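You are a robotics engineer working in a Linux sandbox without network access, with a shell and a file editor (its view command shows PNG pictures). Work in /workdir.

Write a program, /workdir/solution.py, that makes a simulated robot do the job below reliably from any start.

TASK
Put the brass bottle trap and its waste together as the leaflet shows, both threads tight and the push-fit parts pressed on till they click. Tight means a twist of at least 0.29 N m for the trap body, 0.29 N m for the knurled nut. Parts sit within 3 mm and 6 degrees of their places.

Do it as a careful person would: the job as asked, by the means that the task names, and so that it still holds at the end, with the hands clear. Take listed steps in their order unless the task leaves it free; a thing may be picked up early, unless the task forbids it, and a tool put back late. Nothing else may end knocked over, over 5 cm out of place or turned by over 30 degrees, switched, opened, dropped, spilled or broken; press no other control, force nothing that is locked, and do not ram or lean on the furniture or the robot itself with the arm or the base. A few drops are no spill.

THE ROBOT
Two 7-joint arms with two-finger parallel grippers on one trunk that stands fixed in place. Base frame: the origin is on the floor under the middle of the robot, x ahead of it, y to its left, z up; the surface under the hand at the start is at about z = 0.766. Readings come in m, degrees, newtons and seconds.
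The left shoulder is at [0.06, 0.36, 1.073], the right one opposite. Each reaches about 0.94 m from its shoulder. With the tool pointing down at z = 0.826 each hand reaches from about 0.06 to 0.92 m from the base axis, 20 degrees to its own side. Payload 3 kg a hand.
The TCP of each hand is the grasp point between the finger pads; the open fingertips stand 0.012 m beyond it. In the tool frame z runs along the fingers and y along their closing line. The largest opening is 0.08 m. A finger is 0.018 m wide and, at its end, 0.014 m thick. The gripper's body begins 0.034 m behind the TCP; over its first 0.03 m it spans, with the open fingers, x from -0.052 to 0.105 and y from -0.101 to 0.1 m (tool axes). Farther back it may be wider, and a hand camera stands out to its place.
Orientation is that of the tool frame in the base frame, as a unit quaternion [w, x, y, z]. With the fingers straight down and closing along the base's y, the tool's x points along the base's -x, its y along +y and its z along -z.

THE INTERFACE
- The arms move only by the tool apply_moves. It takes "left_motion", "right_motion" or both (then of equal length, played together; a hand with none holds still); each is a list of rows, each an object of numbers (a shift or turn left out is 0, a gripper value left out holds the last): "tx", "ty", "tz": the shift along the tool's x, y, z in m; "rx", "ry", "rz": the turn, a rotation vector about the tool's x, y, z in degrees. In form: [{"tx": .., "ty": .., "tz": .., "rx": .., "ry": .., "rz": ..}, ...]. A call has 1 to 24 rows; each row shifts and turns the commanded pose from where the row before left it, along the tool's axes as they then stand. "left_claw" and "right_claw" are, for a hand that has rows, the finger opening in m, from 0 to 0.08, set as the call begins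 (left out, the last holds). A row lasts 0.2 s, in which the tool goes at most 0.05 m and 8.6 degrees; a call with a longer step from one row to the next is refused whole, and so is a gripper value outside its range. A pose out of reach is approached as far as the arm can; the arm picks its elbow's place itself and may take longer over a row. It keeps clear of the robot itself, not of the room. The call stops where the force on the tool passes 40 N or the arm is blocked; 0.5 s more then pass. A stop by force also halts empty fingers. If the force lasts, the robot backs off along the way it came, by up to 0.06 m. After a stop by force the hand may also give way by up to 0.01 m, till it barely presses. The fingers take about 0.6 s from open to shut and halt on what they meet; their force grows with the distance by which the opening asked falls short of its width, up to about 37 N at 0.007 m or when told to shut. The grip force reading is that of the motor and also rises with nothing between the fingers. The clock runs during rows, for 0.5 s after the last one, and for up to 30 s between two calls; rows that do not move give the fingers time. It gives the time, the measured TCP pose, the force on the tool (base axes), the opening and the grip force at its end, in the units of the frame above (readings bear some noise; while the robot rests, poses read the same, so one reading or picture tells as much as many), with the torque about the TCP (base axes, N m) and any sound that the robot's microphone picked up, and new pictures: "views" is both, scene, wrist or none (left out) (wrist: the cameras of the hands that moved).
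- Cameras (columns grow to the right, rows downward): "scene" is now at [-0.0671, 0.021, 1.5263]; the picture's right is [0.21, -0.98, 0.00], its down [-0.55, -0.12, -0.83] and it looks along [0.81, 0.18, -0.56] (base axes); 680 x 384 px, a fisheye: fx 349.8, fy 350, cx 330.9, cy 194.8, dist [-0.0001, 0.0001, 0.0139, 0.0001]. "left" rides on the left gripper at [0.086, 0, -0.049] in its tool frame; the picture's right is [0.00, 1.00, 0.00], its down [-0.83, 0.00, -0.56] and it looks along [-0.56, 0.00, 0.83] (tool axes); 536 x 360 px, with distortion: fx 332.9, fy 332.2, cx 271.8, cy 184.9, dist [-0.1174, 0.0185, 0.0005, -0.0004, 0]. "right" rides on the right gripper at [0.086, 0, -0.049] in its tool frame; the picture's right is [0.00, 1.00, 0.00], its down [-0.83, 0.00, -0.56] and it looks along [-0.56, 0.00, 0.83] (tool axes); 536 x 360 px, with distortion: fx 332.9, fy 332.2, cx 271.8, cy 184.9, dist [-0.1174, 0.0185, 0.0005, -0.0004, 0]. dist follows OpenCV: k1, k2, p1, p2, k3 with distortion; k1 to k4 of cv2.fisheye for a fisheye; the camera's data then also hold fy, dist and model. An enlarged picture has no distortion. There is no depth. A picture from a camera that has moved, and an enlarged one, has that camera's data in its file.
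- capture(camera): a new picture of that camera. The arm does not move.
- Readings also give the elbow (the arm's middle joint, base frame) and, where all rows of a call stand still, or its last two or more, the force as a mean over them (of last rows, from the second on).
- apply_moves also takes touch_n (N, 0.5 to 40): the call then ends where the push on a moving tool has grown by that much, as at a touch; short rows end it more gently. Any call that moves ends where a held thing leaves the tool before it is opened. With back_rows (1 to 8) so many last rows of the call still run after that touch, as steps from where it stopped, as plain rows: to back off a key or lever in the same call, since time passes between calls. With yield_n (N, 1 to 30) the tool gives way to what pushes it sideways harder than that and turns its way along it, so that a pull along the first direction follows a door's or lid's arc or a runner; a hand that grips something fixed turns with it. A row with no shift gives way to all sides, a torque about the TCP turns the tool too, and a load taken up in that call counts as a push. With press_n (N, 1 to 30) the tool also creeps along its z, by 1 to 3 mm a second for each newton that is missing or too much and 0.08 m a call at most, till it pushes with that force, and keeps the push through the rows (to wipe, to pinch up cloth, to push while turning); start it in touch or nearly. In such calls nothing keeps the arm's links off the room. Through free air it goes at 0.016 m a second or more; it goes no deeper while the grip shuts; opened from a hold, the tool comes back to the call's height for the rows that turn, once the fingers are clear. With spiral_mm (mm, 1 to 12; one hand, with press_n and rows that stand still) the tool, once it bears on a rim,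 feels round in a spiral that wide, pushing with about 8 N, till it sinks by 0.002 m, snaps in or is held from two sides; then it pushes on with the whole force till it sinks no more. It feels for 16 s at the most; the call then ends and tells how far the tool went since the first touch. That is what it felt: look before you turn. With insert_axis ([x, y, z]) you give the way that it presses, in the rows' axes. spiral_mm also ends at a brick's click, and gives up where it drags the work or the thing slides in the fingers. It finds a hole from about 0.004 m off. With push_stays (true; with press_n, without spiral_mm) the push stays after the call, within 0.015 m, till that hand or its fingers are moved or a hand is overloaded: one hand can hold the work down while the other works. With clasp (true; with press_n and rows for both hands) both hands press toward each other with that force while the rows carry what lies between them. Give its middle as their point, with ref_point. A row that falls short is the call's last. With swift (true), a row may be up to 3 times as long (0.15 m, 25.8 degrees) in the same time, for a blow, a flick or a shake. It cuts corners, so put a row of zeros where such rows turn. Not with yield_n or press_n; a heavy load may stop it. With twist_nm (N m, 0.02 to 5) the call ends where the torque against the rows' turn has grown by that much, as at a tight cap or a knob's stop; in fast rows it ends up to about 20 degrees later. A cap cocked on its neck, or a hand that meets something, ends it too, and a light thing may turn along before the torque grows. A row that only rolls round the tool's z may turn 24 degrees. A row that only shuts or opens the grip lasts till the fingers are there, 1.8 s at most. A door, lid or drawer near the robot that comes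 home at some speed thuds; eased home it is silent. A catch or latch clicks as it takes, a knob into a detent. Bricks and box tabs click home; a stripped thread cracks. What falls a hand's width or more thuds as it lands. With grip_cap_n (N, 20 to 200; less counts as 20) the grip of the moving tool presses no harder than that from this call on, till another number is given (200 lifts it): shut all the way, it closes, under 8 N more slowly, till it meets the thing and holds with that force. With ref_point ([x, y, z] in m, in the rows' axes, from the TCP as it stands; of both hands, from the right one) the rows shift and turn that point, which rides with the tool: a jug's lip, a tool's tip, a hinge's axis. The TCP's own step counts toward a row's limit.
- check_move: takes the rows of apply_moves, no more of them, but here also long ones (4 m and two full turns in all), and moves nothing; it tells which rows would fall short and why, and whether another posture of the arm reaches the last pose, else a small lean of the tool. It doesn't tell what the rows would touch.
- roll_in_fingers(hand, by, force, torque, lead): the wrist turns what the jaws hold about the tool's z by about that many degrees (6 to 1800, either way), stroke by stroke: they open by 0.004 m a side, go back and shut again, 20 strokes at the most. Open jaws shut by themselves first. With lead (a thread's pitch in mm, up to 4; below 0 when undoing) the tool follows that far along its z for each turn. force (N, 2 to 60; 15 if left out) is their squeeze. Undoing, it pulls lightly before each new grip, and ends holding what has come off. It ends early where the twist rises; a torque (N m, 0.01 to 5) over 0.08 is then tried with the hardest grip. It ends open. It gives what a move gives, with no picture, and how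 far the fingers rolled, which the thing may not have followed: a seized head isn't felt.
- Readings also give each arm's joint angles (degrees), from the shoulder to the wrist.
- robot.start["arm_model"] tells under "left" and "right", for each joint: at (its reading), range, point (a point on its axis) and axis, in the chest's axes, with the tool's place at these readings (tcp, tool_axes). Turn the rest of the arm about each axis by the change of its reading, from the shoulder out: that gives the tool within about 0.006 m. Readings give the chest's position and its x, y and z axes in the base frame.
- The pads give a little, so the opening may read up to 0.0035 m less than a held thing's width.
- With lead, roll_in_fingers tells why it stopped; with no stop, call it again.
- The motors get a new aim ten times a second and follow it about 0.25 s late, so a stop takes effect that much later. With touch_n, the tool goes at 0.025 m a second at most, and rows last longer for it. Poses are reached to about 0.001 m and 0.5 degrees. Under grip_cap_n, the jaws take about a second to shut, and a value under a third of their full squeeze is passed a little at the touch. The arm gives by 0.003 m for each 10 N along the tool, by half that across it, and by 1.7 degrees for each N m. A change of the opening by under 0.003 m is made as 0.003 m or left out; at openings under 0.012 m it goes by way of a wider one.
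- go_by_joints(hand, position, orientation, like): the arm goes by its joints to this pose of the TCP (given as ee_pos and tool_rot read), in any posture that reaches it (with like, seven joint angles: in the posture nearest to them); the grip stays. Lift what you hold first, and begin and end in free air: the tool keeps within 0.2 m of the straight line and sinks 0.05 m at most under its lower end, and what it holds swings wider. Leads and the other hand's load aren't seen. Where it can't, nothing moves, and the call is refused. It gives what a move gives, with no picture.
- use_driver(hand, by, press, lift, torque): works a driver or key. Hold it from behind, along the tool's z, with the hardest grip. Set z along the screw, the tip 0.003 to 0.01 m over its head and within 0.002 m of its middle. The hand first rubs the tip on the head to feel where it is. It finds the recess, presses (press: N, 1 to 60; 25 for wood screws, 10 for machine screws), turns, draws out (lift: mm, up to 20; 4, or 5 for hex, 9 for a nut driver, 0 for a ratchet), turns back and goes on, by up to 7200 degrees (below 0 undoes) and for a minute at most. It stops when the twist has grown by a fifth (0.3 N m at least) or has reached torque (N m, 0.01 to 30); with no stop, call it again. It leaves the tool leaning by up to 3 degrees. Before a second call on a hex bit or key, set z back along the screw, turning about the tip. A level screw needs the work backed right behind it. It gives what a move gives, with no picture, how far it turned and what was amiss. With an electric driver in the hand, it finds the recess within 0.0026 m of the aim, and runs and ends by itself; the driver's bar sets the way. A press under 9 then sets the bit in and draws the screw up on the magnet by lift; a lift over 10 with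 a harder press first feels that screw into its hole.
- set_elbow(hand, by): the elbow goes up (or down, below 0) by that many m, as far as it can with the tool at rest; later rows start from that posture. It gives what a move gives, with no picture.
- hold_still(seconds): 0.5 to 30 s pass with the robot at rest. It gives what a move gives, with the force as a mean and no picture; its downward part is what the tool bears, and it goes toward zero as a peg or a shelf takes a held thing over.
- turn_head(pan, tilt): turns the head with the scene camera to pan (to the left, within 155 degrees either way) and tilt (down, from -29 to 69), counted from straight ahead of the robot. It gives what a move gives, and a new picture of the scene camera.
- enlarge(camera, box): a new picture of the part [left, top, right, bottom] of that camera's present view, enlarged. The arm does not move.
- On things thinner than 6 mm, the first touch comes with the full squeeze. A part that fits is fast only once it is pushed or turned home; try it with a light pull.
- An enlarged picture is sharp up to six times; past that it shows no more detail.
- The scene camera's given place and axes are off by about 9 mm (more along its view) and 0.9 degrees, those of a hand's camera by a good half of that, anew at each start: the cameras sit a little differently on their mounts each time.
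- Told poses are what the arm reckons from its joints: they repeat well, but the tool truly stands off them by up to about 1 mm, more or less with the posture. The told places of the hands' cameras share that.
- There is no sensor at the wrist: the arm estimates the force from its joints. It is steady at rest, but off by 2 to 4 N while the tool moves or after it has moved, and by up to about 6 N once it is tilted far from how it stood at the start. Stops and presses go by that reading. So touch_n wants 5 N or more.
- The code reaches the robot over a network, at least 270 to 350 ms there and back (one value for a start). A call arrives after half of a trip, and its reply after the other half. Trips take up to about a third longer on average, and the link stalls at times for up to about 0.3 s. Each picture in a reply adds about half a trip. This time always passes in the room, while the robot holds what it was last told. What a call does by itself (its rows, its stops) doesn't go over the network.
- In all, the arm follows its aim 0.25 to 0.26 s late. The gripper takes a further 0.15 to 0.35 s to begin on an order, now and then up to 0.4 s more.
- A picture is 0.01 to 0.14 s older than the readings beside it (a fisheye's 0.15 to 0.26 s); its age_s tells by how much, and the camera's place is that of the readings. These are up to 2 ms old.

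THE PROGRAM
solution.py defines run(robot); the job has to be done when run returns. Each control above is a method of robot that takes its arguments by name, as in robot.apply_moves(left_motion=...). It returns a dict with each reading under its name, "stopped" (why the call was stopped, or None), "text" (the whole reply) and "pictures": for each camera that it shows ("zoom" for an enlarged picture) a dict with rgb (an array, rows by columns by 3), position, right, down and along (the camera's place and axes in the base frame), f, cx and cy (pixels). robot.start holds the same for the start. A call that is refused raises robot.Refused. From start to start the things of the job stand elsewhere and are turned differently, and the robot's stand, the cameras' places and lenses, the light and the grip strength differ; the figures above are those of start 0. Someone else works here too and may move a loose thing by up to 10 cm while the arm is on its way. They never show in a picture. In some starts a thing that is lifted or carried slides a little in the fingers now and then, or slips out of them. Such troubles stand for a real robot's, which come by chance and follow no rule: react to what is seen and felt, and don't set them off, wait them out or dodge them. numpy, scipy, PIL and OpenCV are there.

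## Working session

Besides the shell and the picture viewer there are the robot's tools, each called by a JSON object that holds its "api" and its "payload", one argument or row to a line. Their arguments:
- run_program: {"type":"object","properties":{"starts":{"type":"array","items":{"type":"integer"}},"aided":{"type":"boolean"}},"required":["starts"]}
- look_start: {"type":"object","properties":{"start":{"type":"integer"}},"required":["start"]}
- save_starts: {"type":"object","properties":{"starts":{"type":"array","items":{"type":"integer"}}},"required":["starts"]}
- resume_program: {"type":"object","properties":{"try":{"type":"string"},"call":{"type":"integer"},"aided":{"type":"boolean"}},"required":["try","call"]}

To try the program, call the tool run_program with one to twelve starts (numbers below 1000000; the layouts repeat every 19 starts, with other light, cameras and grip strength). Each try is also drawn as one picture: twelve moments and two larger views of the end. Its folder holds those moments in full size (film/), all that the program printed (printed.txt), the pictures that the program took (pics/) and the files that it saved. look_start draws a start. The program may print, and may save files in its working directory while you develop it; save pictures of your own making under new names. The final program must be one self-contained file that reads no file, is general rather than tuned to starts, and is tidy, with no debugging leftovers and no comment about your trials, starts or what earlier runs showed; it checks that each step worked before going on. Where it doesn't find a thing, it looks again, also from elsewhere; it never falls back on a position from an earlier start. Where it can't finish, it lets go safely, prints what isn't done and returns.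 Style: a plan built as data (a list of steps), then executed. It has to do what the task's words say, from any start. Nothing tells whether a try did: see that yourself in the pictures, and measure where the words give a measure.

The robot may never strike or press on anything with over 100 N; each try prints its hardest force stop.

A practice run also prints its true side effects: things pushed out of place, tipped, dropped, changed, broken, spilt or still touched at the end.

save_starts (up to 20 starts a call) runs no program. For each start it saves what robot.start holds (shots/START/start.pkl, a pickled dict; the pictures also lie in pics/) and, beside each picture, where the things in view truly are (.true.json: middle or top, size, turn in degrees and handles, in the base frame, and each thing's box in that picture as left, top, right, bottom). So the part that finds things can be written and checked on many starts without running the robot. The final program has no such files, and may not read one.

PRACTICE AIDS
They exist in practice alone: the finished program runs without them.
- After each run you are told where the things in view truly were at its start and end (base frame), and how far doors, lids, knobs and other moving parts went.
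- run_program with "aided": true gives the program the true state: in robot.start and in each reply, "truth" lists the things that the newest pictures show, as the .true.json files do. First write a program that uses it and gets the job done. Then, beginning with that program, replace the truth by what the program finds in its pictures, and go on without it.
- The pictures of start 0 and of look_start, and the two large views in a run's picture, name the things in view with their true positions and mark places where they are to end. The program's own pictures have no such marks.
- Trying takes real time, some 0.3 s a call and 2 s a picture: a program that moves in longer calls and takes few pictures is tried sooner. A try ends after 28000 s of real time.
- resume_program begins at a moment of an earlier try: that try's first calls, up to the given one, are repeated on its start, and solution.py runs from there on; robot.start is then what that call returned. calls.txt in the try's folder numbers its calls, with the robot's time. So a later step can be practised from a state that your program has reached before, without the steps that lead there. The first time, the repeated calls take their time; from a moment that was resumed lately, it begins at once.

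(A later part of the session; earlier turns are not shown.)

```bash
cd /workdir/src; cat c_vision.py
```

```text
# ---------------------------------------------------------------- seeing

BINS = 12
# A colour is a range of blue over red (1 for grey) and a range of brightness (1 for the median).
COLOURS = {"brass": ((0, 0.5), (0, 9)), "blue": ((1.5, 99), (0, 9)),
           "white": ((0.8, 1.25), (1.1, 9)), "dark": ((0.7, 1.5), (0, 0.7))}
# On the trap the parts mirror and shade each other.
COLOURS_ON_TRAP = {"brass": ((0, 0.8), (0, 9)), "blue": ((1.5, 99), (0, 9)),
                   "white": ((0.8, 1.25), (0.7, 9)), "dark": ((0.65, 1.5), (0, 0.65))}


class View:
    """An enlarged picture, with the pose of its camera and that camera's blue over red for grey."""

    def __init__(self, picture, correction, grey):
        self.rgb = picture["rgb"]
        self.grey = grey
        self.told = camera_pose(picture)
        self.camera = self.told @ correction
        self.f = picture["f"]
        self.centre = np.array([picture["cx"], picture["cy"]])
        self.size = np.array(self.rgb.shape[1::-1])
        self.maps = {}

    @property
    def eye(self):
        return self.camera[:3, 3]

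    def project(self, points):
        local = apply(inverse(self.camera), points)
        return self.centre + self.f * local[..., :2] / np.maximum(local[..., 2:], MM)

    def shows(self, points):
        pixels = self.project(points)
        return ((pixels > 2) & (pixels < self.size - 3)).all(axis=-1)

    def coloured(self, colour, table=COLOURS):
        """The mask of the pixels of a colour."""
        image = cv2.GaussianBlur(self.rgb.astype(np.float32) + 3, (0, 0), 1)
        tint, light = image[..., 2] / image[..., 0] / self.grey, image[..., 0] / np.median(image[..., 0])
        (cold, warm), (dim, bright) = table[colour]
        return ((tint > cold) & (tint < warm) & (light > dim) & (light < bright)).astype(np.uint8)

    def share(self, mask, points):
        """The share of the points (along the last axis but one) that fall on the mask."""
        pixels = np.clip(np.round(self.project(points)), 0, self.size - 1).astype(int)
        return (mask[pixels[..., 1], pixels[..., 0]] * self.shows(points)).sum(axis=-1) / max(1, points.shape[-2])

    def blank(self, mask, solids):
        """Clear the mask where the solids stand."""
        for shape, pose in solids:
            pixels = self.project(apply(pose, shape.skin(shape.reach / 8)))
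            cv2.fillConvexPoly(mask, cv2.convexHull(np.clip(pixels, -2e4, 2e4).astype(np.int32)), 0)

    def edge_maps(self, blur):
        """For each edge direction, how clearly each pixel shows such an edge; stacked."""
        if blur not in self.maps:
            image = cv2.GaussianBlur(np.log(self.rgb.astype(np.float32) + 25), (0, 0), blur)
            gx, gy = cv2.Sobel(image, -1, 1, 0) / 8, cv2.Sobel(image, -1, 0, 1) / 8
            xx, xy, yy = (gx * gx).sum(2), (gx * gy).sum(2), (gy * gy).sum(2)
            energy = xx + yy + 1e-9
            weight = 255 * np.sqrt(energy) / (np.sqrt(energy) + 0.024 / blur ** 0.8)
            angles = np.arange(BINS) * np.pi / BINS
            self.maps[blur] = np.vstack([
                cv2.convertScaleAbs(weight * cv2.pow((c * c * xx + 2 * c * s * xy + s * s * yy) / energy, 6))
                for c, s in np.c_[np.cos(angles), np.sin(angles)].astype(np.float32)])
        return self.maps[blur]

    def agreement(self, pixels, normals, blur):
        """How well each of several outlines (rows of pixels) lies on edges, from 0 to 1."""
        layer = np.round(np.arctan2(normals[:, 1], normals[:, 0]) * BINS / np.pi) % BINS
        height = len(self.rgb)
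        rows = np.clip(pixels[..., 1], 0, height - 1) + (layer * height).astype(np.float32)
        return np.concatenate([
            cv2.remap(self.edge_maps(blur), np.ascontiguousarray(pixels[i:i + 30000, :, 0]),
                      rows[i:i + 30000], cv2.INTER_LINEAR).mean(axis=1) / 255
            for i in range(0, len(rows), 30000)])


def camera_pose(picture):
    pose = shift(picture["position"])
    axes = np.array([picture["right"], picture["down"], picture["along"]]).T
    pose[:3, :3] = Rotation.from_matrix(axes).as_matrix()
    return pose


def unhidden(view, points, solids):
    """Which of the points none of the solids hides from the camera."""
    seen = np.ones(len(points), bool)
    for shape, pose in solids:
        local = apply(inverse(pose), points)
        ways = unit(apply(inverse(pose), view.eye) - local)
        nearest = ((shape.centre - local) * ways).sum(axis=1)
        chord = shape.reach ** 2 + nearest ** 2 - ((shape.centre - local) ** 2).sum(axis=1)
        for offset in (0, 1.2 * MM, 0.6 * MM, 1.8 * MM):
            rays = seen & (chord > 0)
            first = np.maximum(nearest[rays] - np.sqrt(chord[rays]), 0.5 * MM) + offset
            steps = (first + np.arange(0, 2 * shape.reach, 2.4 * MM)[:, None]).astype(np.float32)
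            probes = local[rays].T.astype(np.float32)[:, None] + steps * ways[rays].T.astype(np.float32)[:, None]
            seen[rays] = ~shape.holds(np.moveaxis(probes, 0, -1)).any(axis=0)
    return seen


def outline(view, part, pose, blockers, gap):
    """The part's visible edge points, about gap pixels apart, and their normals in the picture."""
    step = gap * np.linalg.norm(part.middle(pose) - view.eye) / view.f
    points, tangents = [], []
    for shape, place in part.solids(pose):
        local, ways = shape.edges(apply(inverse(place), view.eye), step)
        points.append(apply(place, local))
        tangents.append(ways @ place[:3, :3].T)
    points, tangents = np.vstack(points), np.vstack(tangents)
    seen = view.shows(points)
    seen[seen] = unhidden(view, points[seen], part.solids(pose) + list(blockers))
    points, tangents = points[seen], tangents[seen]
    ways = view.project(points + 1e-4 * tangents) - view.project(points)
    return points, unit(ways[:, ::-1] * [-1, 1] + 1e-9)


def slide(way, span):
    """A freedom of a fit: a shift along a direction, by up to span either way."""
    return np.r_[way, 0, 0, 0], span


def swing(axis, span, lever=np.zeros(3)):
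    """A freedom of a fit: a turn about an axis, from which a lever leads to the part's middle."""
    return np.r_[np.cross(np.radians(axis), lever), axis], span


def level(span):
    return [slide(X, span), slide(Y, span)]


def leaning(pose, span):
    return [swing(pose[:3, 0], span), swing(pose[:3, 1], span)]


def search(view, part, pose, freedoms, blur, blockers=(), rounds=0):
    """The best pose on a grid over the freedoms, then refined in so many rounds; with its score."""
    points, normals = outline(view, part, pose, blockers, 3 + 1.5 * blur)
    if len(points) < 25:
        return 0.0, pose
    twists = np.array([twist for twist, _ in freedoms])
    middle = part.middle(pose)
    speeds = twists[:, None, :3] + np.cross(np.radians(twists[:, None, 3:]), points - middle)
    pixels = view.project(points)
    slopes = (view.project(points + 1e-5 * speeds) - pixels) / 1e-5
    steps = 0.9 * blur / np.sqrt(((slopes * normals).sum(axis=2) ** 2).mean(axis=1) + 1e-6)
    counts = [int(span / step + 0.5) for (_, span), step in zip(freedoms, steps)]
    grid = np.stack(np.meshgrid(*[np.arange(-n, n + 1) for n in counts]), -1).reshape(-1, len(counts))
    around = np.array(list(itertools.product((0, -1, 1), repeat=len(counts))))
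    limits = np.array([span for _, span in freedoms]) + 2 * steps
    flat = slopes.reshape(len(counts), -1).astype(np.float32)
    best = np.zeros(len(counts))
    for _ in range(rounds + 1):
        trials = np.clip(best + grid * steps, -limits, limits)
        moved = (trials.astype(np.float32) @ flat).reshape(len(trials), -1, 2) + pixels.astype(np.float32)
        scores = view.agreement(moved, normals, blur) - 0.015 * ((trials / limits) ** 2).sum(axis=1)
        if not grid[scores.argmax()].any() or grid is not around:
            steps = steps / 2
        best, grid = trials[scores.argmax()], around
    twist = best @ twists
    return float(scores.max()), shift(twist[:3]) @ turn(twist[3:], middle) @ pose


def scale_of(view, part, point):
    """Half the size of the part at a point, in pixels."""
    return view.f * part.shape.reach / np.linalg.norm(point - view.eye)


def blurs_for(view, part, point):
    scale = scale_of(view, part, point)
    return (4, 2) if scale > 80 else (2,) if scale > 40 else (1.2,)


def fit(view, part, pose, freedoms, blockers=()):
    """Fit the part's outline to the picture, from coarse to fine. Gives the score and the pose."""
    for blur in blurs_for(view, part, part.middle(pose)):
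        _, pose = search(view, part, pose, freedoms, blur, blockers, rounds=6)
        freedoms = [(twist, span / 6) for twist, span in freedoms]
    return search(view, part, pose, freedoms, 1.2, blockers, rounds=10)


def better(likely, possible):
    """Of two fits the likely one, unless the other is clearly better."""
    return possible if possible[0] > likely[0] + 0.06 else likely


def evidence(view, part, score, pose, blockers=()):
    """How much speaks for a fit: one that accounts for more edges counts for more."""
    return (score - 0.25) * len(outline(view, part, pose, blockers, 6)[0])


def coverage(view, part, poses, mask, blockers):
    """For each pose, the share of the part's surface in sight that falls on the mask."""
    skin = part.shape.skin(0.003)
    skin = skin[::len(skin) // (50 if len(poses) > 1 else 500) + 1]
    points = np.vstack([apply(pose, skin) for pose in poses])
    seen = view.shows(points) & unhidden(view, points, blockers + (part.solids(poses[0]) if len(poses) == 1 else []))
    on = view.share(mask, points[:, None]) * seen
    return on.reshape(len(poses), -1).sum(axis=1) / (seen.reshape(len(poses), -1).sum(axis=1) + len(skin) / 20)


def scan(view, part, spots, mask, leans):
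    """Fits of the part, at rest with one of the leans, at those spots where the mask suits it."""
    gaps = cv2.distanceTransform(1 - mask, cv2.DIST_L2, 3)
    middles = spots + Z * part.shape.height / 3
    spots = spots[view.share(gaps < scale_of(view, part, spots.mean(axis=0)), middles[:, None]) > 0]
    if not len(spots):
        return []
    rough, skin = [], np.vstack([apply(pose, shape.skin(part.shape.reach / 6))
                                 for shape, pose in part.solids(np.eye(4)) if shape is not STAND])
    for lean in leans:
        for heading in range(0, 360, 20) if lean % 180 or part.extras else [0]:
            rest = part.resting(lean, heading)
            sample = shift(spots.mean(axis=0)) @ rest
            seen = apply(rest, skin[unhidden(view, apply(sample, skin), part.solids(sample))])
            seen = seen[::len(seen) // 30 + 1]
            fills = view.share(gaps < 1.5, spots[:, None] + seen[::5])
            fills[fills > 0.3] = view.share(gaps < 1.5, spots[fills > 0.3, None] + seen)
            for i in peaks(spots, fills):
                blur = blurs_for(view, part, spots[i])[0]
                score, pose = search(view, part, shift(spots[i]) @ rest, level(0.008), blur)
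                if score * fills[i] > 0.25 and not edge_on(view, part, pose):
                    rough.append((evidence(view, part, score * fills[i], pose), pose, fills[i]))
    hits = []
    for _, pose, fill in unlike(part, rough, 8, 0.02, 35):
        score, pose = fit(view, part, pose, lying_freely(part, pose, 0.004))
        if not edge_on(view, part, pose):
            hits.append((score * fill ** 0.5, pose))
    return sorted(hits, key=lambda hit: -evidence(view, part, *hit))


def edge_on(view, part, pose):
    """Whether a flat part would show only its edge, for which any straight edge can be taken."""
    return part.shape.height < 0.01 and abs(unit(part.middle(pose) - view.eye) @ pose[:3, 2]) < 0.25


def unlike(part, hits, count, distance, angle):
    """The best few of the hits (each a score, then a pose) of which no two are alike."""
    best = []
    for hit in sorted(hits, key=lambda hit: -hit[0]):
        if len(best) < count and not any(agree(part, hit[1], other[1], distance, angle) for other in best):
            best.append(hit)
    return best


def agree(part, one, other, distance, angle=11):
    """Whether two poses of a part are alike."""
    ways = (0, 2) if part.extras else (2,)
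    return (np.linalg.norm(part.middle(one) - part.middle(other)) < distance
            and all(one[:3, way] @ other[:3, way] > np.cos(np.radians(angle)) for way in ways))


def lying_freely(part, pose, span):
    """The freedoms of a part that rests on a level surface."""
    return level(span) + ([swing(Z, 12)] if 10 < lean_of(pose) < 170 or part.extras else [])


def peaks(spots, fills):
    """The indices of the best filled spots, well apart from each other."""
    fills = fills.copy()
    while fills.max() > 0.6:
        best = fills.argmax()
        fills[np.linalg.norm(spots - spots[best], axis=1) < 0.03] = 0
        yield best


def calibrate(sightings, guess):
    """A camera's error on its mount and the place of a point, from sightings of that point.

    A sighting is the told pose of the camera and where the point was seen in its frame.
    """
    def correction(unknowns):
        return shift(unknowns[:3] * MM) @ turn(unknowns[3:6])

    def misses(unknowns):
        point = guess + unknowns[6:] * MM
        rows = [unknowns[:3] / 30, unknowns[3:6] / 3]
        for told, seen in sightings:
            miss = (apply(inverse(told @ correction(unknowns)), point) - seen) / MM
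            rows.append(miss - 0.7 * unit(seen) * (miss @ unit(seen)))
        return np.concatenate(rows)

    result = least_squares(misses, np.zeros(9))
    return correction(result.x), guess + result.x[6:] * MM, abs(result.fun[6:]).max() * MM
```

```bash
cd /workdir/src; cat d_room.py e_hand.py
```

```text
# ---------------------------------------------------------------- the room and the arms

COUNTER_HEIGHT = 0.766
# In the kit's frame: the origin is on the board under the bottle, x points at the leaflet.
COUNTER = Block((-355, 350), (-385, 900), (-800, -9))
BOARD = Block((-100, 210), (-370, 210), (-9, 0))
LEAFLET = Block((0, 100), (-370, 50), (0, 306)), shift(X * 0.0945) @ turn(Y * 12.8)
JUG = Turned([(0, 0), (62, 0), (62, 138), (0, 138)]), shift([0.272, 0.24, 0])
KEEP_OUT = [
    Block((-90, 350), (228, 900), (-9, 38)),       # small toiletries beside the board
    Block((-150, 350), (295, 900), (-9, 60)),
    Block((100, 350), (300, 900), (-9, 275)),      # tall bottles
    Block((250, 350), (-385, 900), (-9, 120)),     # glasses behind the board
    Block((190, 350), (-24, 900), (535, 1500)),    # wall cupboard
    Block((350, 900), (-900, 900), (-800, 1500)),  # walls
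    Block((-900, 900), (-900, -685), (-800, 1500))]
TRUNK = Block((-300, 110), (-170, 170), (0, 1650))

# In the tool's frame.
FINGERTIP = 0.012
HAND_BODY = np.vstack([block.skin(0.013) for block in (
    Block((-22, 22), (-102, 102), (-100, -34)), Block((-32, 32), (-65, 65), (-105, -50)),
    Block((-52, -32), (-18, 18), (-100, -48)), Block((66, 106), (-20, 20), (-69, -30)))])


def fingers(opening):
    """The two fingers at an opening, as solids in the tool's frame."""
    return [(block, turn(Z * side) @ shift(Y * opening / 2)) for side in (0, 180) for block in (
        Block((-9, 9), (0, 15.5), (3, 12)), Block((-9, 9), (0, 20), (-8, 3)),
        Block((-10.5, 10.5), (0, 27), (-34, -8)))]


def hand_balls(opening, load=None):
    """The hand and what it holds, as bunches of points in the tool's frame with a margin for each."""
    groups = [(HAND_BODY, 4 * MM)]
    groups += [(apply(pose, block.skin(0.01)), MM / 2) for block, pose in fingers(opening)]
    if load:
        groups += [(apply(pose, shape.skin(0.012)), 2 * MM) for shape, pose in load[0].solids(load[1])]
    balls = np.vstack([np.c_[points, np.full(len(points), margin)] for points, margin in groups])
    bunches = [np.resize(balls, (len(balls) // 32 * 32 + 32, 4))]
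    while len(bunches) < 32:
        bunches = [half for bunch in bunches
                   for half in np.split(bunch[bunch[:, np.ptp(bunch, axis=0).argmax()].argsort()], 2)]
    return np.array(bunches)[..., :3], np.array(bunches)[..., 3]


class Room:
    """Where the kit and its parts are, and what the arms have to keep clear of."""

    def __init__(self, kit):
        self.kit = kit
        self.loose = {}
        self.fitted = {BOTTLE: np.eye(4)}

    def pose_of(self, part):
        return self.kit @ self.fitted[part] if part in self.fitted else self.loose[part]

    def on_axis(self, height, heading=0.0):
        """The pose of an upright part on the trap's axis, with its foot at a height in mm."""
        return self.kit @ shift(Z * height * MM) @ turn(Z * heading)

    def height_of(self, pose):
        return (pose[2, 3] - self.kit[2, 3]) / MM

    def heading_of(self, pose):
        return heading_of(self.kit[:3, :3].T @ pose[:3, 0])

    def stack(self, but=None):
        return [solid for part in self.fitted if part is not but
                for solid in part.solids(self.pose_of(part))]

    def ground(self, points):
        """The points on the stand, the board or the counter that lie under these points."""
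        local = apply(inverse(self.kit), points)
        local[..., 2] = COUNTER.high[2]
        for block in (BOARD, STAND):
            over = ((local > block.low) & (local < block.high))[..., :2].all(axis=-1)
            local[..., 2] = np.where(over, block.high[2], local[..., 2])
        return apply(self.kit, local)

    def rise_of(self, part, pose):
        """How far a part is off the ground."""
        return part.lowest(pose) - self.ground(part.middle(pose))[2]

    def spots(self):
        """A grid of the places where a loose part can be."""
        local = np.mgrid[-0.34:0.22:0.004, -0.38:0.33:0.004, 0:1].reshape(3, -1).T
        block, pose = LEAFLET
        return self.ground(apply(self.kit, local[block.distance(apply(inverse(pose), local)) > 0.008]))

    def solids(self, snug):
        """All solids, each with whether the hand may come close to it."""
        yield from ((block, self.kit, True) for block in (COUNTER, BOARD))
        yield from ((block, self.kit, False) for block in KEEP_OUT)
        yield from ((shape, self.kit @ pose, False) for shape, pose in (LEAFLET, JUG))
        yield TRUNK, np.eye(4), False
        for part in (*self.fitted, *self.loose):
            yield from ((*solid, part in snug) for solid in part.solids(self.pose_of(part)))

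    def clearance(self, points, margins, snug=(), enough=0.04):
        """The least free gap round each set of balls; close work counts only where it touches."""
        least = np.full(points.shape[:-2], enough)
        margins, centres = np.broadcast_to(margins, points.shape[:-1]), points.mean(axis=-2)
        reach = (np.linalg.norm(points - centres[..., None, :], axis=-1) + margins).max(axis=-1)
        for shape, pose, close in self.solids(snug):
            near = shape.distance(apply(inverse(pose), centres)) < reach + np.maximum(least, 0) * (not close)
            gaps = (shape.distance(apply(inverse(pose), points[near])) - margins[near]).min(axis=-1)
            least[near] = np.minimum(least[near], np.where(close & (gaps >= 0), enough, gaps))
        return least

    def hand_clearance(self, poses, balls, snug=()):
        """The least free gap round a hand in each of the poses."""
        poses = poses[..., None, :, :]
        points = balls[0] @ np.swapaxes(poses[..., :3, :3], -1, -2) + poses[..., None, :3, 3]
        return self.clearance(points, balls[1], snug, 0.025).min(axis=-1)

    def gaps(self, arm, postures, balls):
        """The least free gap round an arm and its hand in each posture."""
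        tools = arm.forward(postures.reshape(-1, 7))[0].reshape(*postures.shape[:-1], 4, 4)
        return np.minimum(self.hand_clearance(tools, balls), self.clearance(arm.balls(postures), arm.RADII))


class Arm:
    """The kinematics of one arm, for many postures (rows of joint angles) at once."""

    RADII = np.array([75, 75, 75, 70, 60, 50, 70, 65, 65, 65, 58]) * MM
    EASY = np.array([15, 10, 0, 105, 0, 65, -20])

    def __init__(self, model, chest):
        self.zero = np.array(model["at"])
        self.low, self.high = np.array(model["range"]).T
        self.points = apply(chest, np.array(model["point"]))
        self.axes = unit(np.array(model["axis"])) @ chest[:3, :3].T
        self.tool = shift(model["tcp"])
        self.tool[:3, :3] = Rotation.from_matrix(np.array(model["tool_axes"]).T).as_matrix()
        self.tool = chest @ self.tool
        spread = np.array([60, 45, 75, 45, 120, 55, 130]) * np.random.default_rng(0).uniform(-1, 1, (24, 7))
        spread[:3, :6], spread[:3, 6] = 0, (-110, 0, 80)
        self.seeds = self.EASY + spread

    def forward(self, joints):
        """The tool's pose, and a point on and the direction of each joint's axis."""
        turned, moved = np.eye(3) * np.ones((len(joints), 1, 1)), np.zeros((len(joints), 3))
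        points, axes = [], []
        for point, axis, angle in zip(self.points, self.axes, (joints - self.zero).T):
            points.append(turned @ point + moved)
            axes.append(turned @ axis)
            turned = turned @ Rotation.from_rotvec(angle[:, None] * axis, degrees=True).as_matrix()
            moved = points[-1] - turned @ point
        chain = np.eye(4) * np.ones((len(joints), 1, 1))
        chain[:, :3, :3], chain[:, :3, 3] = turned, moved
        return chain @ self.tool, np.stack(points, axis=1), np.stack(axes, axis=1)

    def solve(self, goals, joints, rounds):
        """The postures nearest to the given ones that reach the goals, and whether they do."""
        joints, off = joints.copy(), np.ones(len(joints), bool)
        for _ in range(rounds):
            tools, points, axes = self.forward(joints[off])
            turns = Rotation.from_matrix(goals[off, :3, :3] @ np.swapaxes(tools[:, :3, :3], 1, 2))
            misses = np.c_[goals[off, :3, 3] - tools[:, :3, 3], turns.as_rotvec() / 4]
            slopes = np.concatenate([np.cross(axes, tools[:, None, :3, 3] - points), axes / 4], axis=2)
            weights = np.linalg.solve(np.swapaxes(slopes, 1, 2) @ slopes + 3e-4 * np.eye(6), misses[..., None])
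            steps = np.degrees(slopes @ weights)[..., 0]
            steps /= np.maximum(1, abs(steps).max(axis=1, keepdims=True) / 17)
            joints[off] = np.clip(joints[off] + steps, self.low, self.high)
            off[off] = np.linalg.norm(misses, axis=1) > MM
            if not off.any():
                break
        return joints, ~off

    def follow(self, paths, joints, rounds=14):
        """The postures along each path of poses, and whether the whole path is reached."""
        postures, reached = [], True
        for goals in np.swapaxes(paths, 0, 1):
            joints, there = self.solve(goals, joints, 14 if postures else rounds)
            postures.append(joints)
            reached = reached & there
        return np.stack(postures, axis=1), reached

    def play(self, postures):
        """How far the joints stay from their stops."""
        return np.minimum(postures - self.low, self.high - postures).min(axis=-1)

    def balls(self, postures):
        """The middles of the balls of RADII that cover the links from the elbow on."""
        tools, points, axes = self.forward(postures.reshape(-1, 7))
        elbow, wrist, side, back = points[:, 3], points[:, 4], axes[:, 5], -tools[:, :3, 2]
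        up = axes[:, 4] * np.sign(((elbow - wrist) * axes[:, 4]).sum(axis=1, keepdims=True))
        balls = [points[:, 2], elbow + 0.04 * axes[:, 3], elbow - 0.04 * axes[:, 3], wrist + 0.25 * up,
                 wrist + 0.17 * up + 0.05 * side, wrist + 0.09 * up + 0.08 * side, wrist + 0.075 * side,
                 wrist - 0.01 * side, *(tools[:, :3, 3] + back * way for way in (0.232, 0.167, 0.125))]
        return np.stack(balls, axis=1).reshape(*postures.shape[:-1], -1, 3)


@dataclass
class Option:
    """A way of doing something: the tool's poses, its cost and, once solved, the first posture."""
    cost: float
    path: list
    joints: np.ndarray = None


def best_option(room, arm, joints, options, balls, snug=(), limit=np.inf):
    """The cheapest option under the limit that the arm, now at joints, can follow with room to spare, or None."""
    options = [option for option in options if option.cost < limit]
    if not options:
        return None
    paths = np.array([option.path for option in options])
    gaps = room.hand_clearance(paths, balls, snug).min(axis=1)
    costs = np.array([option.cost for option in options]) + 2.5 * np.clip(1 - gaps / 0.02, 0, 1) ** 2
    order = [i for i in np.argsort(costs) if gaps[i] >= 0]
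    best, seeds = None, np.vstack([joints, arm.seeds])
    while order and costs[order[0]] < limit:
        batch, order = np.repeat(order[:8], len(seeds)), order[8:]
        postures, reached = arm.follow(paths[batch], np.resize(seeds, (len(batch), 7)), rounds=35)
        play = arm.play(postures).min(axis=1)
        gap = room.clearance(arm.balls(postures), arm.RADII).min(axis=1)
        totals = (costs[batch] + 3 * np.clip(1 - play / 30, 0, 1) + 1.5 * np.clip(1 - gap / 0.04, 0, 1)
                  + (((postures - arm.EASY) / (arm.high - arm.low)) ** 2).sum(axis=2).mean(axis=1)
                  + (((postures[:, 0] - joints)[:, [2, 4]] / 150) ** 2).sum(axis=1))
        smooth = abs(np.diff(postures[..., :6], axis=1)).max(axis=(1, 2), initial=0) < 50
        totals[~(reached & smooth & (play > 8) & (gap > 0))] = np.inf
        i = totals.argmin()
        if totals[i] < limit:
            limit = totals[i]
            best = Option(limit, options[batch[i]].path, postures[i, 0])
    return best


SIDESTEPS = (0, 0), (-0.08, 0), (-0.1, 0.06), (-0.1, -0.06)
RISES = 0, 0.03, 0.06, 0.1, 0.15, 0.2, 0.26, 0.32


def clear_routes(room, arm, joints, start, goal, goal_joints, balls):
    """Routes between two poses, the lowest first: straight up, across by joints, straight down.

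    A route is given as the two ends of its crossing and the posture at the second one.
    """
    low, legs = min(start[2, 3], goal[2, 3]), []
    for end, posture in (start, joints), (goal, goal_joints):
        ways = [room.kit[:3, :3] @ [x, y, max(0, low + rise - end[2, 3])]
                for x, y in SIDESTEPS for rise in RISES]
        paths = np.array([[shift(way * share) @ end for share in np.linspace(0, 1, 5)] for way in ways])
        postures, reached = arm.follow(paths, np.tile(posture, (len(ways), 1)))
        gaps = room.gaps(arm, postures, balls)
        clear = (gaps > min(0.002, gaps[0, 0] - MM)).all(axis=1)
        supple = arm.play(postures[:, -1]) > min(8, arm.play(posture) - 1)
        legs.append((paths[:, -1], postures[:, -1], gaps[0, 0], reached & clear & supple))
    (ups, firsts, first_gap, rising), (overs, lasts, last_gap, sinking) = legs
    wanted = np.minimum(0.022, np.linspace(first_gap, last_gap, 22) - 2 * MM)
    for level_ones in True, False:
        pairs = np.argwhere(np.outer(rising, sinking) & (np.eye(len(ups)) == level_ones))
        if len(pairs):
            gaps = np.vstack([room.gaps(arm, np.linspace(firsts[i], lasts[j], 22, axis=1), balls)
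                              for i, j in (batch.T for batch in np.array_split(pairs, len(pairs) // 20 + 1))])
            order = np.argsort(np.maximum(wanted - gaps, 0).max(axis=1), kind="stable")
            pairs = pairs[order][(gaps[order] > np.minimum(wanted, 0.004)).all(axis=1)]
        if len(pairs):
            break
    return [(ups[i], overs[j], lasts[j]) for i, j in pairs]


# ---------------------------------------------------------------- cameras and hands

ROW = "tx", "ty", "tz", "rx", "ry", "rz"
STAGE = 50, 60, 45, 60, 35, 50, 150  # the most that each joint turns in one call


class Camera:
    def __init__(self, robot, name):
        self.robot, self.name = robot, name
        self.lens = robot.start["pictures"][name]
        image = self.lens["rgb"] + 3.0
        self.grey = np.percentile(image[..., 2] / image[..., 0], 70)
        self.correction = np.eye(4)

    def look(self, pose, points):
        """An enlarged picture of the points, from the camera at a pose."""
        local = apply(inverse(pose), points)
        across = np.hypot(local[:, :1], local[:, 1:2]) + 1e-9
        reach = np.minimum(np.arctan2(across, local[:, 2:]), 1.2)
        if self.lens["model"] != "fisheye":
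            reach = reach + reach ** 3 / 4
        pixels = [self.lens["cx"], self.lens["cy"]] + self.lens["f"] * reach * local[:, :2] / across
        size = np.array(self.lens["rgb"].shape[1::-1])
        low = np.clip(pixels.min(axis=0), 0, size - 60)
        high = np.clip(pixels.max(axis=0), low + 60, size)
        reply = self.robot.enlarge(camera=self.name, box=[int(edge) for edge in (*low, *high)])
        return View(reply["pictures"]["zoom"], self.correction, self.grey)


class Hand:
    """One arm with its gripper and camera. It keeps track of the pose last asked of it."""

    def __init__(self, robot, side, sounds):
        self.robot, self.side, self.sounds, self.reply = robot, side, sounds, robot.start
        chest = shift(robot.start["chest position"])
        chest[:3, :3] = np.array(robot.start["chest axes"]).T
        self.arm = Arm(robot.start["arm_model"][side], chest)
        self.camera = Camera(robot, side)
        self.mount = inverse(self.measured) @ camera_pose(self.camera.lens)
        self.rest = tool_pose([0.33, 0.41 if side == "left" else -0.41, 1.08])
        self.pose = self.measured
        self.opening = self.grasped = self.reading("gripper_width")
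        self.load = None

    def reading(self, name):
        return np.array(self.reply[f"{self.side}_{name}"], float)

    @property
    def measured(self):
        pose = shift(self.reading("ee_pos"))
        pose[:3, :3] = Rotation.from_quat(np.roll(self.reading("tool_rot"), -1)).as_matrix()
        return pose

    @property
    def yaw(self):
        return wrapped(heading_of(self.pose[:3, 1]) - 90)

    @property
    def joints(self):
        return self.reading("joint angles")

    def solids(self):
        """The fingers, and the part between them, as things that hide others."""
        held = self.load[0].solids(self.load[1]) if self.load else []
        return [(shape, self.measured @ pose) for shape, pose in fingers(self.reading("gripper_width")) + held]

    def balls(self):
        return hand_balls(self.reading("gripper_width"), self.load)

    def look(self, centres, radius):
        """An enlarged picture of one or more points and what lies within a radius of them."""
        camera = self.measured @ self.mount
        around = radius * circle(1, 0.3) @ camera[:3, :3].T
        return self.camera.look(camera, np.vstack([centre + around for centre in np.atleast_2d(centres)]))

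    def note(self, reply, goal, guarded=False):
        """Take in the reply to a move. Tells whether a guard ended it; other stops are trouble."""
        self.reply, stop = reply, reply["stopped"] or ""
        self.sounds += [line for line in reply["text"].splitlines() if line.startswith("heard")]
        way, measured = goal[:3, 3] - self.pose[:3, 3], self.measured
        if "row's line" in stop and way.any():
            goal = shift(unit(way) * (unit(way) @ (measured - goal)[:3, 3])) @ goal
        elif stop or np.linalg.norm((measured - goal)[:3, 3]) > 0.015:
            goal = measured
        self.pose = goal
        if self.load and ("left the tool" in stop or self.reading("gripper_width") < self.grasped / 3):
            self.load = None
            raise Trouble("it slipped out of the fingers")
        if stop and not guarded:
            raise Trouble(f"the {self.side} hand was stopped: {stop}")
        return bool(stop)

    def play(self, poses, **options):
        """Go through the poses, one row each. Tells whether a guard ended the move."""
        for first in range(0, len(poses), 24):
            rows, goal = [], self.pose
            for pose in poses[first:first + 24]:
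                step = inverse(goal) @ pose
                way, rotation = step[:3, 3].round(4), rotation_of(step).round(1)
                rows.append(dict(zip(ROW, np.r_[way, rotation].tolist())))
                goal = goal @ shift(way) @ turn(rotation)
            reply = self.robot.apply_moves(**{f"{self.side}_motion": rows}, **options)
            if self.note(reply, goal, "spiral_mm" in options or "touch_n" in options):
                return True
        return False

    def glide(self, goal, step=0.04, **options):
        """Go straight to a pose, in rows of at most a step."""
        way, rotation = (goal - self.pose)[:3, 3], rotation_of(goal @ inverse(self.pose))
        count = int(max(np.linalg.norm(way) / step, np.linalg.norm(rotation) / 8)) + 1
        return self.play([shift(way * share) @ turn(rotation * share, self.pose[:3, 3]) @ self.pose
                          for share in np.arange(1, count + 1) / count], **options)

    def feel(self, goal, force, step=0.002):
        """Go toward a pose till something resists with a force. Tells whether something did."""
        before = None
        while self.glide(goal, step, touch_n=force):
            if before is not None and np.linalg.norm(self.measured[:3, 3] - before) < MM:
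                return True
            before = self.measured[:3, 3]
        return False

    def swing_to(self, goal, joints):
        """Go to a pose by the joints, in stages so short that the arm keeps to the way that was checked."""
        count = int((abs(joints - self.joints) / STAGE).max()) + 1
        postures = np.linspace(self.joints, joints, count + 1)[1:]
        for pose, posture in zip([*self.arm.forward(postures)[0][:-1], goal], postures):
            rotation = np.roll(Rotation.from_matrix(pose[:3, :3]).as_quat(), 1)
            self.note(self.robot.go_by_joints(hand=self.side, position=pose[:3, 3].tolist(),
                                              orientation=rotation.tolist(), like=posture.tolist()), pose)

    def open(self, width):
        self.load = None
        if abs(width - self.opening) > MM:
            self.opening = width
            self.play([self.pose], **{f"{self.side}_claw": float(width)})

    def shut(self, force=200):
        """Shut the fingers, and give the width of what they hold."""
        self.opening = 0.0
        self.play([self.pose], grip_cap_n=force, **{f"{self.side}_claw": 0.0})
        self.grasped = float(self.reading("gripper_width"))
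        return self.grasped
```

```bash
cd /workdir/src; cat f_job.py
```

```text
# ---------------------------------------------------------------- the work

GOOD_FIT = 0.48
HEAD_POSES = (0, 48), (25, 45), (-25, 45), (0, 32), (0, 62)
# Views of the bottle that tell a hand camera's error: yaw, shift toward the robot, height.
CALIBRATION_VIEWS = (0, 0.05, 0.215), (-60, 0, 0.165), (60, 0, 0.165), (0, 0, 0.12)
YAWS = range(-180, 180, 10)
HOVER = 35  # mm over the trap at which a held part is measured
TILTS = 0, 15, -15, 30, -30, 45, -45, 60, -60, 68, -68, 78, -78, 90, -90


class Bench:
    """Getting about and finding things."""

    def __init__(self, robot):
        self.robot = robot
        self.sounds = []
        self.hands = [Hand(robot, side, self.sounds) for side in ("left", "right")]
        self.hand = self.hands[0]
        self.head = Camera(robot, "scene")
        self.head_pose = None
        self.room = None
        self.misses = []
        self.fallen = set()

    def choose(self, options, opening, snug=(), hands=None):
        """Make the hand that is best for one of the options the working one; give that option."""
        best = None
        for hand in hands or sorted(self.hands, key=lambda hand: hand is not self.hand):
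            limit = best.cost - 0.4 if best else np.inf
            option = best_option(self.room, hand.arm, hand.joints, options, hand_balls(opening), snug, limit)
            if option:
                best, chosen = option, hand
        if best is None:
            raise Trouble("neither hand can get there")
        self.hand = chosen
        return best

    def cross(self, hand, goal, joints):
        """Take a hand to a pose by a clear route, if there is one."""
        for choice in range(4):
            routes = clear_routes(self.room, hand.arm, hand.joints, hand.pose, goal, joints, hand.balls())
            if choice >= len(routes):
                break
            up, over, posture = routes[choice]
            if not np.allclose(up, hand.pose):
                hand.glide(up)
            with suppress(self.robot.Refused):
                hand.swing_to(over, posture)
                if not np.allclose(over, goal):
                    hand.glide(goal)
                return True
        return False

    def park(self, hand):
        if np.linalg.norm((hand.pose - hand.rest)[:3, 3]) < 0.01:
            return
        if self.room is None:
            hand.glide(hand.rest)
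            return
        joints = hand.arm.solve(hand.rest[None], hand.arm.seeds[1:2], 40)[0][0]
        for _ in range(4):
            if self.cross(hand, hand.rest, joints):
                return
            self.edge_away(hand)
        raise Trouble(f"the {hand.side} hand finds no way back")

    def edge_away(self, hand):
        """Move a hand a little, whichever way gives it the most room."""
        paths = np.array([[shift(way * length) @ hand.pose for length in (0.02, 0.04)]
                          for way in (-hand.pose[:3, 2], Z, X, -X, Y, -Y)])
        postures, reached = hand.arm.follow(paths, np.tile(hand.joints, (len(paths), 1)))
        gaps = self.room.gaps(hand.arm, postures, hand.balls()).min(axis=1)
        hand.glide(paths[np.where(reached, gaps, -1).argmax(), -1], touch_n=12)

    def park_both(self):
        for hand in self.hands:
            self.park(hand)

    def gets_to(self, option):
        """Take the working hand to the beginning of an option, with the other one out of the way."""
        self.park(self.hands[self.hand is self.hands[0]])
        for make_room in self.park, self.edge_away, self.edge_away:
            if self.cross(self.hand, option.path[0], option.joints):
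                return True
            make_room(self.hand)
        return self.cross(self.hand, option.path[0], option.joints)

    def travel(self, option):
        if not self.gets_to(option):
            raise Trouble("there is no clear way")

    def look_down_on(self, point, height=0.08, yaw=0):
        """Take a hand over a point, so that its camera sees it."""
        options = [Option(abs(wrapped(turned - yaw)) / 90 + abs(tilt) / 30,
                          [tool_pose(point, turned, tilt) @ shift(-Z * height)])
                   for turned in YAWS for tilt in (0, 20, -20)]
        self.travel(self.choose(options, 0.08))

    def find_kit(self):
        """Find the bottle in its stand with the head camera."""
        self.park_both()
        spots = np.mgrid[0.25:1.0:0.006, -0.7:0.7:0.006, 0:1].reshape(3, -1).T
        spots[:, 2] = COUNTER_HEIGHT - COUNTER.high[2]
        for pan, tilt in HEAD_POSES:
            self.turn_head(pan, tilt)
            view = self.head.look(self.head_pose, apply(self.head_pose, circle(1, 0.3) * 0.48 + Z))
            for score, pose in scan(view, BOTTLE, spots, view.coloured("brass"), [0])[:1]:
                if score > 0.4:
                    self.room = Room(shift(pose[:3, 3]))
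                    return
        raise Trouble("the bottle is nowhere to be seen")

    def turn_head(self, pan, tilt):
        reply = self.robot.turn_head(pan=float(pan), tilt=float(tilt))
        self.head_pose = camera_pose(reply["pictures"]["scene"])

    def measure_kit(self):
        """Measure the bottle's place and each hand camera's error; the height comes from a touch."""
        for hand in self.hands[::-1]:
            views = [self.view_bottle(hand, *where) for where in CALIBRATION_VIEWS]
            for span in (0.02, 0.004):
                self.calibrate_from(hand, views, span)
        lift = self.touch_bottle()
        self.room.kit = shift(Z * lift) @ self.room.kit
        for hand in self.hands:
            hand.camera.correction = shift(hand.mount[:3, :3].T @ Z * -lift) @ hand.camera.correction

    def view_bottle(self, hand, yaw, back, height):
        room = self.room
        inward = unit(apply(inverse(room.kit), hand.arm.points[0]) * [1, 1, 0])
        options = [Option(abs(turned) / 60 + pull / 0.04,
                          [room.kit @ tool_pose(Z * height - X * back + inward * pull, yaw + turned)])
                   for turned in (0, 20, -20) for pull in (0, 0.02, 0.04, 0.06)]
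        self.travel(self.choose(options, 0.08, hands=[hand]))
        view = hand.look(BOTTLE.middle(room.kit), 0.065 + back)
        if back:
            score, room.kit = fit(view, BOTTLE, room.kit, level(back))
            if score < 0.3:
                raise Trouble("the hand camera does not see the bottle")
        return view

    def calibrate_from(self, hand, views, span):
        room, sightings, headings = self.room, [], []
        middle = BOTTLE.middle(room.kit)
        for view in views:
            view.camera = view.told @ hand.camera.correction
            freedoms = level(span) + [slide(unit(middle - view.eye), 0.7 * span), swing(Z, 300 * span)]
            _, pose = fit(view, BOTTLE, room.kit, freedoms)
            sightings.append((view.told, apply(inverse(view.camera), BOTTLE.middle(pose))))
            headings.append(heading_of(pose[:3, 0]))
        correction, point, miss = calibrate(sightings, middle)
        if miss > span:
            raise Trouble("the views of the bottle disagree")
        hand.camera.correction = shift(hand.mount[:3, :3].T @ Z * (point - middle)[2]) @ correction
        room.kit = shift([*point[:2], room.kit[2, 3]]) @ turn(Z * np.median(headings))

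    def touch_bottle(self):
        """Feel the bottle's rim with the fingertips; tell how much higher it is than thought."""
        rim = BOTTLE.shape.height + FINGERTIP
        options = [Option(abs(yaw) / 90, [self.room.kit @ tool_pose(Z * (rim + 0.02), yaw)]) for yaw in YAWS]
        self.travel(self.choose(options, 0.03))
        self.hand.open(0.03)
        above = self.hand.pose
        touched = self.hand.feel(shift(-Z * 0.045) @ above, 6)
        height = self.hand.measured[2, 3] - 0.4 * MM
        self.hand.glide(above)
        if not touched:
            raise Trouble("the bottle's rim was not felt")
        return height - rim - self.room.kit[2, 3]

    def find_parts(self):
        self.survey(self.overview(), LOOSE_PARTS)

    def overview(self):
        """The head camera's pictures of the four quarters of the work place, set right by the bottle."""
        self.park_both()
        spots = self.room.spots()[::7]
        way = spots.mean(axis=0) - self.head_pose[:3, 3]
        self.turn_head(heading_of(way), 90 - np.degrees(np.arccos(-unit(way)[2])))
        offsets = (spots - self.room.kit[:3, 3] + [0.06, 0.025, 0])[:, :2]
        quarters = [spots[(offsets * side > -0.06).all(axis=1)] for side in itertools.product((1, -1), repeat=2)]
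        views = [self.head.look(self.head_pose, np.vstack([quarter, quarter + Z * 0.1])) for quarter in quarters]
        score, pose = fit(views[0], BOTTLE, self.room.kit, level(0.05), self.room.stack(but=BOTTLE))
        for view in views if score > 0.35 else ():
            view.camera = shift((self.room.kit - pose)[:3, 3]) @ view.camera
        return views

    def survey(self, views, parts):
        """Note where the parts are: the best fits go first, and no two share a place in a picture."""
        room, hits, spots = self.room, [], self.room.spots()
        free = {view: np.ones(view.rgb.shape[:2], np.uint8) for view in views}
        for view in views:
            view.blank(free[view], [(part.shape, room.pose_of(part)) for part in room.fitted])
            for part in parts:
                room.loose.pop(part, None)
                mask = view.coloured(part.colour) * free[view]
                for score, pose in self.scan_for(view, part, spots, mask):
                    score -= 0.15 * sum(other is part and agree(part, pose, missed, 0.02, 35)
                                        for other, missed in self.misses)
                    hits.append((view, part, score, pose))
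        for view, part, score, pose in sorted(hits, key=lambda hit: -evidence(*hit)):
            skin = apply(pose, part.shape.skin(0.005))
            if score > 0.33 and part not in room.loose and view.share(free[view], skin) > 0.5:
                room.loose[part] = pose
                for other in views:
                    other.blank(free[other], part.solids(pose))

    def scan_for(self, view, part, spots, mask):
        """Fits of a loose part as it is laid out, or as it may lie after a fall."""
        if part in self.fallen:
            return scan(view, part, spots, mask, (0, *part.rests, *part.falls))
        return scan(view, part, spots + Z * part.pedestal * MM, mask, (0, *part.rests))

    def find(self, part):
        """Look for a part with the head camera and, failing that, with the hands all round."""
        alike = [other for other in LOOSE_PARTS if other.colour == part.colour and other not in self.room.fitted]
        self.survey(self.overview(), alike)
        for x, y, yaw in (0.05, -0.08, 70), (0.05, 0.1, -70), (0, -0.26, 0), (-0.2, -0.2, 0), (-0.2, 0.15, 0):
            if part in self.room.loose:
                return
            known = dict(self.room.loose)
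            spot = apply(self.room.kit, np.array([x, y, 0]))
            self.look_down_on(spot, 0.28, yaw)
            self.survey([self.hand.look(spot, 0.3)], [part])
            self.room.loose.update(known)
        if part not in self.room.loose:
            raise Trouble("it is nowhere to be seen")

    def examine(self, part):
        """Fit a loose part anew in a close picture; forget its place if it is not there."""
        room, hand = self.room, self.hand
        guess = room.loose.pop(part)
        view = hand.look(part.middle(guess), part.shape.reach + 0.025 + 0.02 * bool(part.extras))
        blockers = hand.solids() + room.stack()

        def freed(score, pose):
            """A fit that takes no surface for granted, if that is clearly better."""
            sight = unit(part.middle(pose) - view.eye)
            rating, free = fit(view, part, pose, level(0.003) + [slide(sight, 0.014)] + leaning(pose, 8), blockers)
            sunk = max(0, -room.rise_of(part, free))
            free = pose if agree(part, pose, free, 0.0035, 4) else shift(sight * sunk / sight[2]) @ free
            return (score, pose) if sunk > 4 * MM else better((score, pose), (rating, free))

        aloft = room.rise_of(part, guess) > 0.012
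        freedoms = level(0.004) + leaning(guess, 12) if aloft else lying_freely(part, guess, 0.02)
        hits = [freed(*fit(view, part, guess, freedoms, blockers))]
        if hits[0][0] < GOOD_FIT + 0.07 * (not aloft) or part.extras:
            spots = room.spots()
            spots = spots[np.linalg.norm((spots - part.middle(guess))[:, :2], axis=1) < 0.04]
            hits += [freed(*fit(view, part, pose, lying_freely(part, pose, 0.004), blockers))
                     for _, pose in self.scan_for(view, part, spots, view.coloured(part.colour))[:3]]
        score, pose = max(hits, key=lambda hit: evidence(view, part, *hit, blockers))
        if score < GOOD_FIT or any(np.linalg.norm(other.middle(place) - part.middle(pose)) < 0.02
                                   for other, place in room.loose.items() if other.colour == part.colour):
            self.misses.append((part, guess))
            return None
        room.loose[part] = pose
        return pose

    def look_again_at(self, part):
        """Examine a loose part from above; forget its place if no hand gets over it."""
        pose = self.room.loose[part]
        try:
            self.look_down_on(part.middle(pose), 0.14 + part.shape.height / 2)
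        except Trouble:
            self.misses.append((part, self.room.loose.pop(part)))
        else:
            self.examine(part)

    def locate_trap(self, view, part):
        """Set the trap's axis by a close picture: first by all of the trap, then by one of its parts."""
        room, pose = self.room, self.room.pose_of(part)
        others, hand = room.stack(but=part), self.hand.solids()
        trap = replace(part, extras=[(shape, inverse(pose) @ place) for shape, place in room.stack()])
        score, seen = fit(view, trap, pose, level(0.004), hand)
        if score > 0.33 + 0.025 * np.linalg.norm((seen - pose)[:3, 3]) / MM:
            score, closer = search(view, part, seen, level(0.0006), 1.2, hand + others, rounds=8)
            seen = closer if score > 0.4 and agree(part, seen, closer, 1.3 * MM) else seen
            room.kit = shift((seen - pose)[:3, 3]) @ room.kit
```

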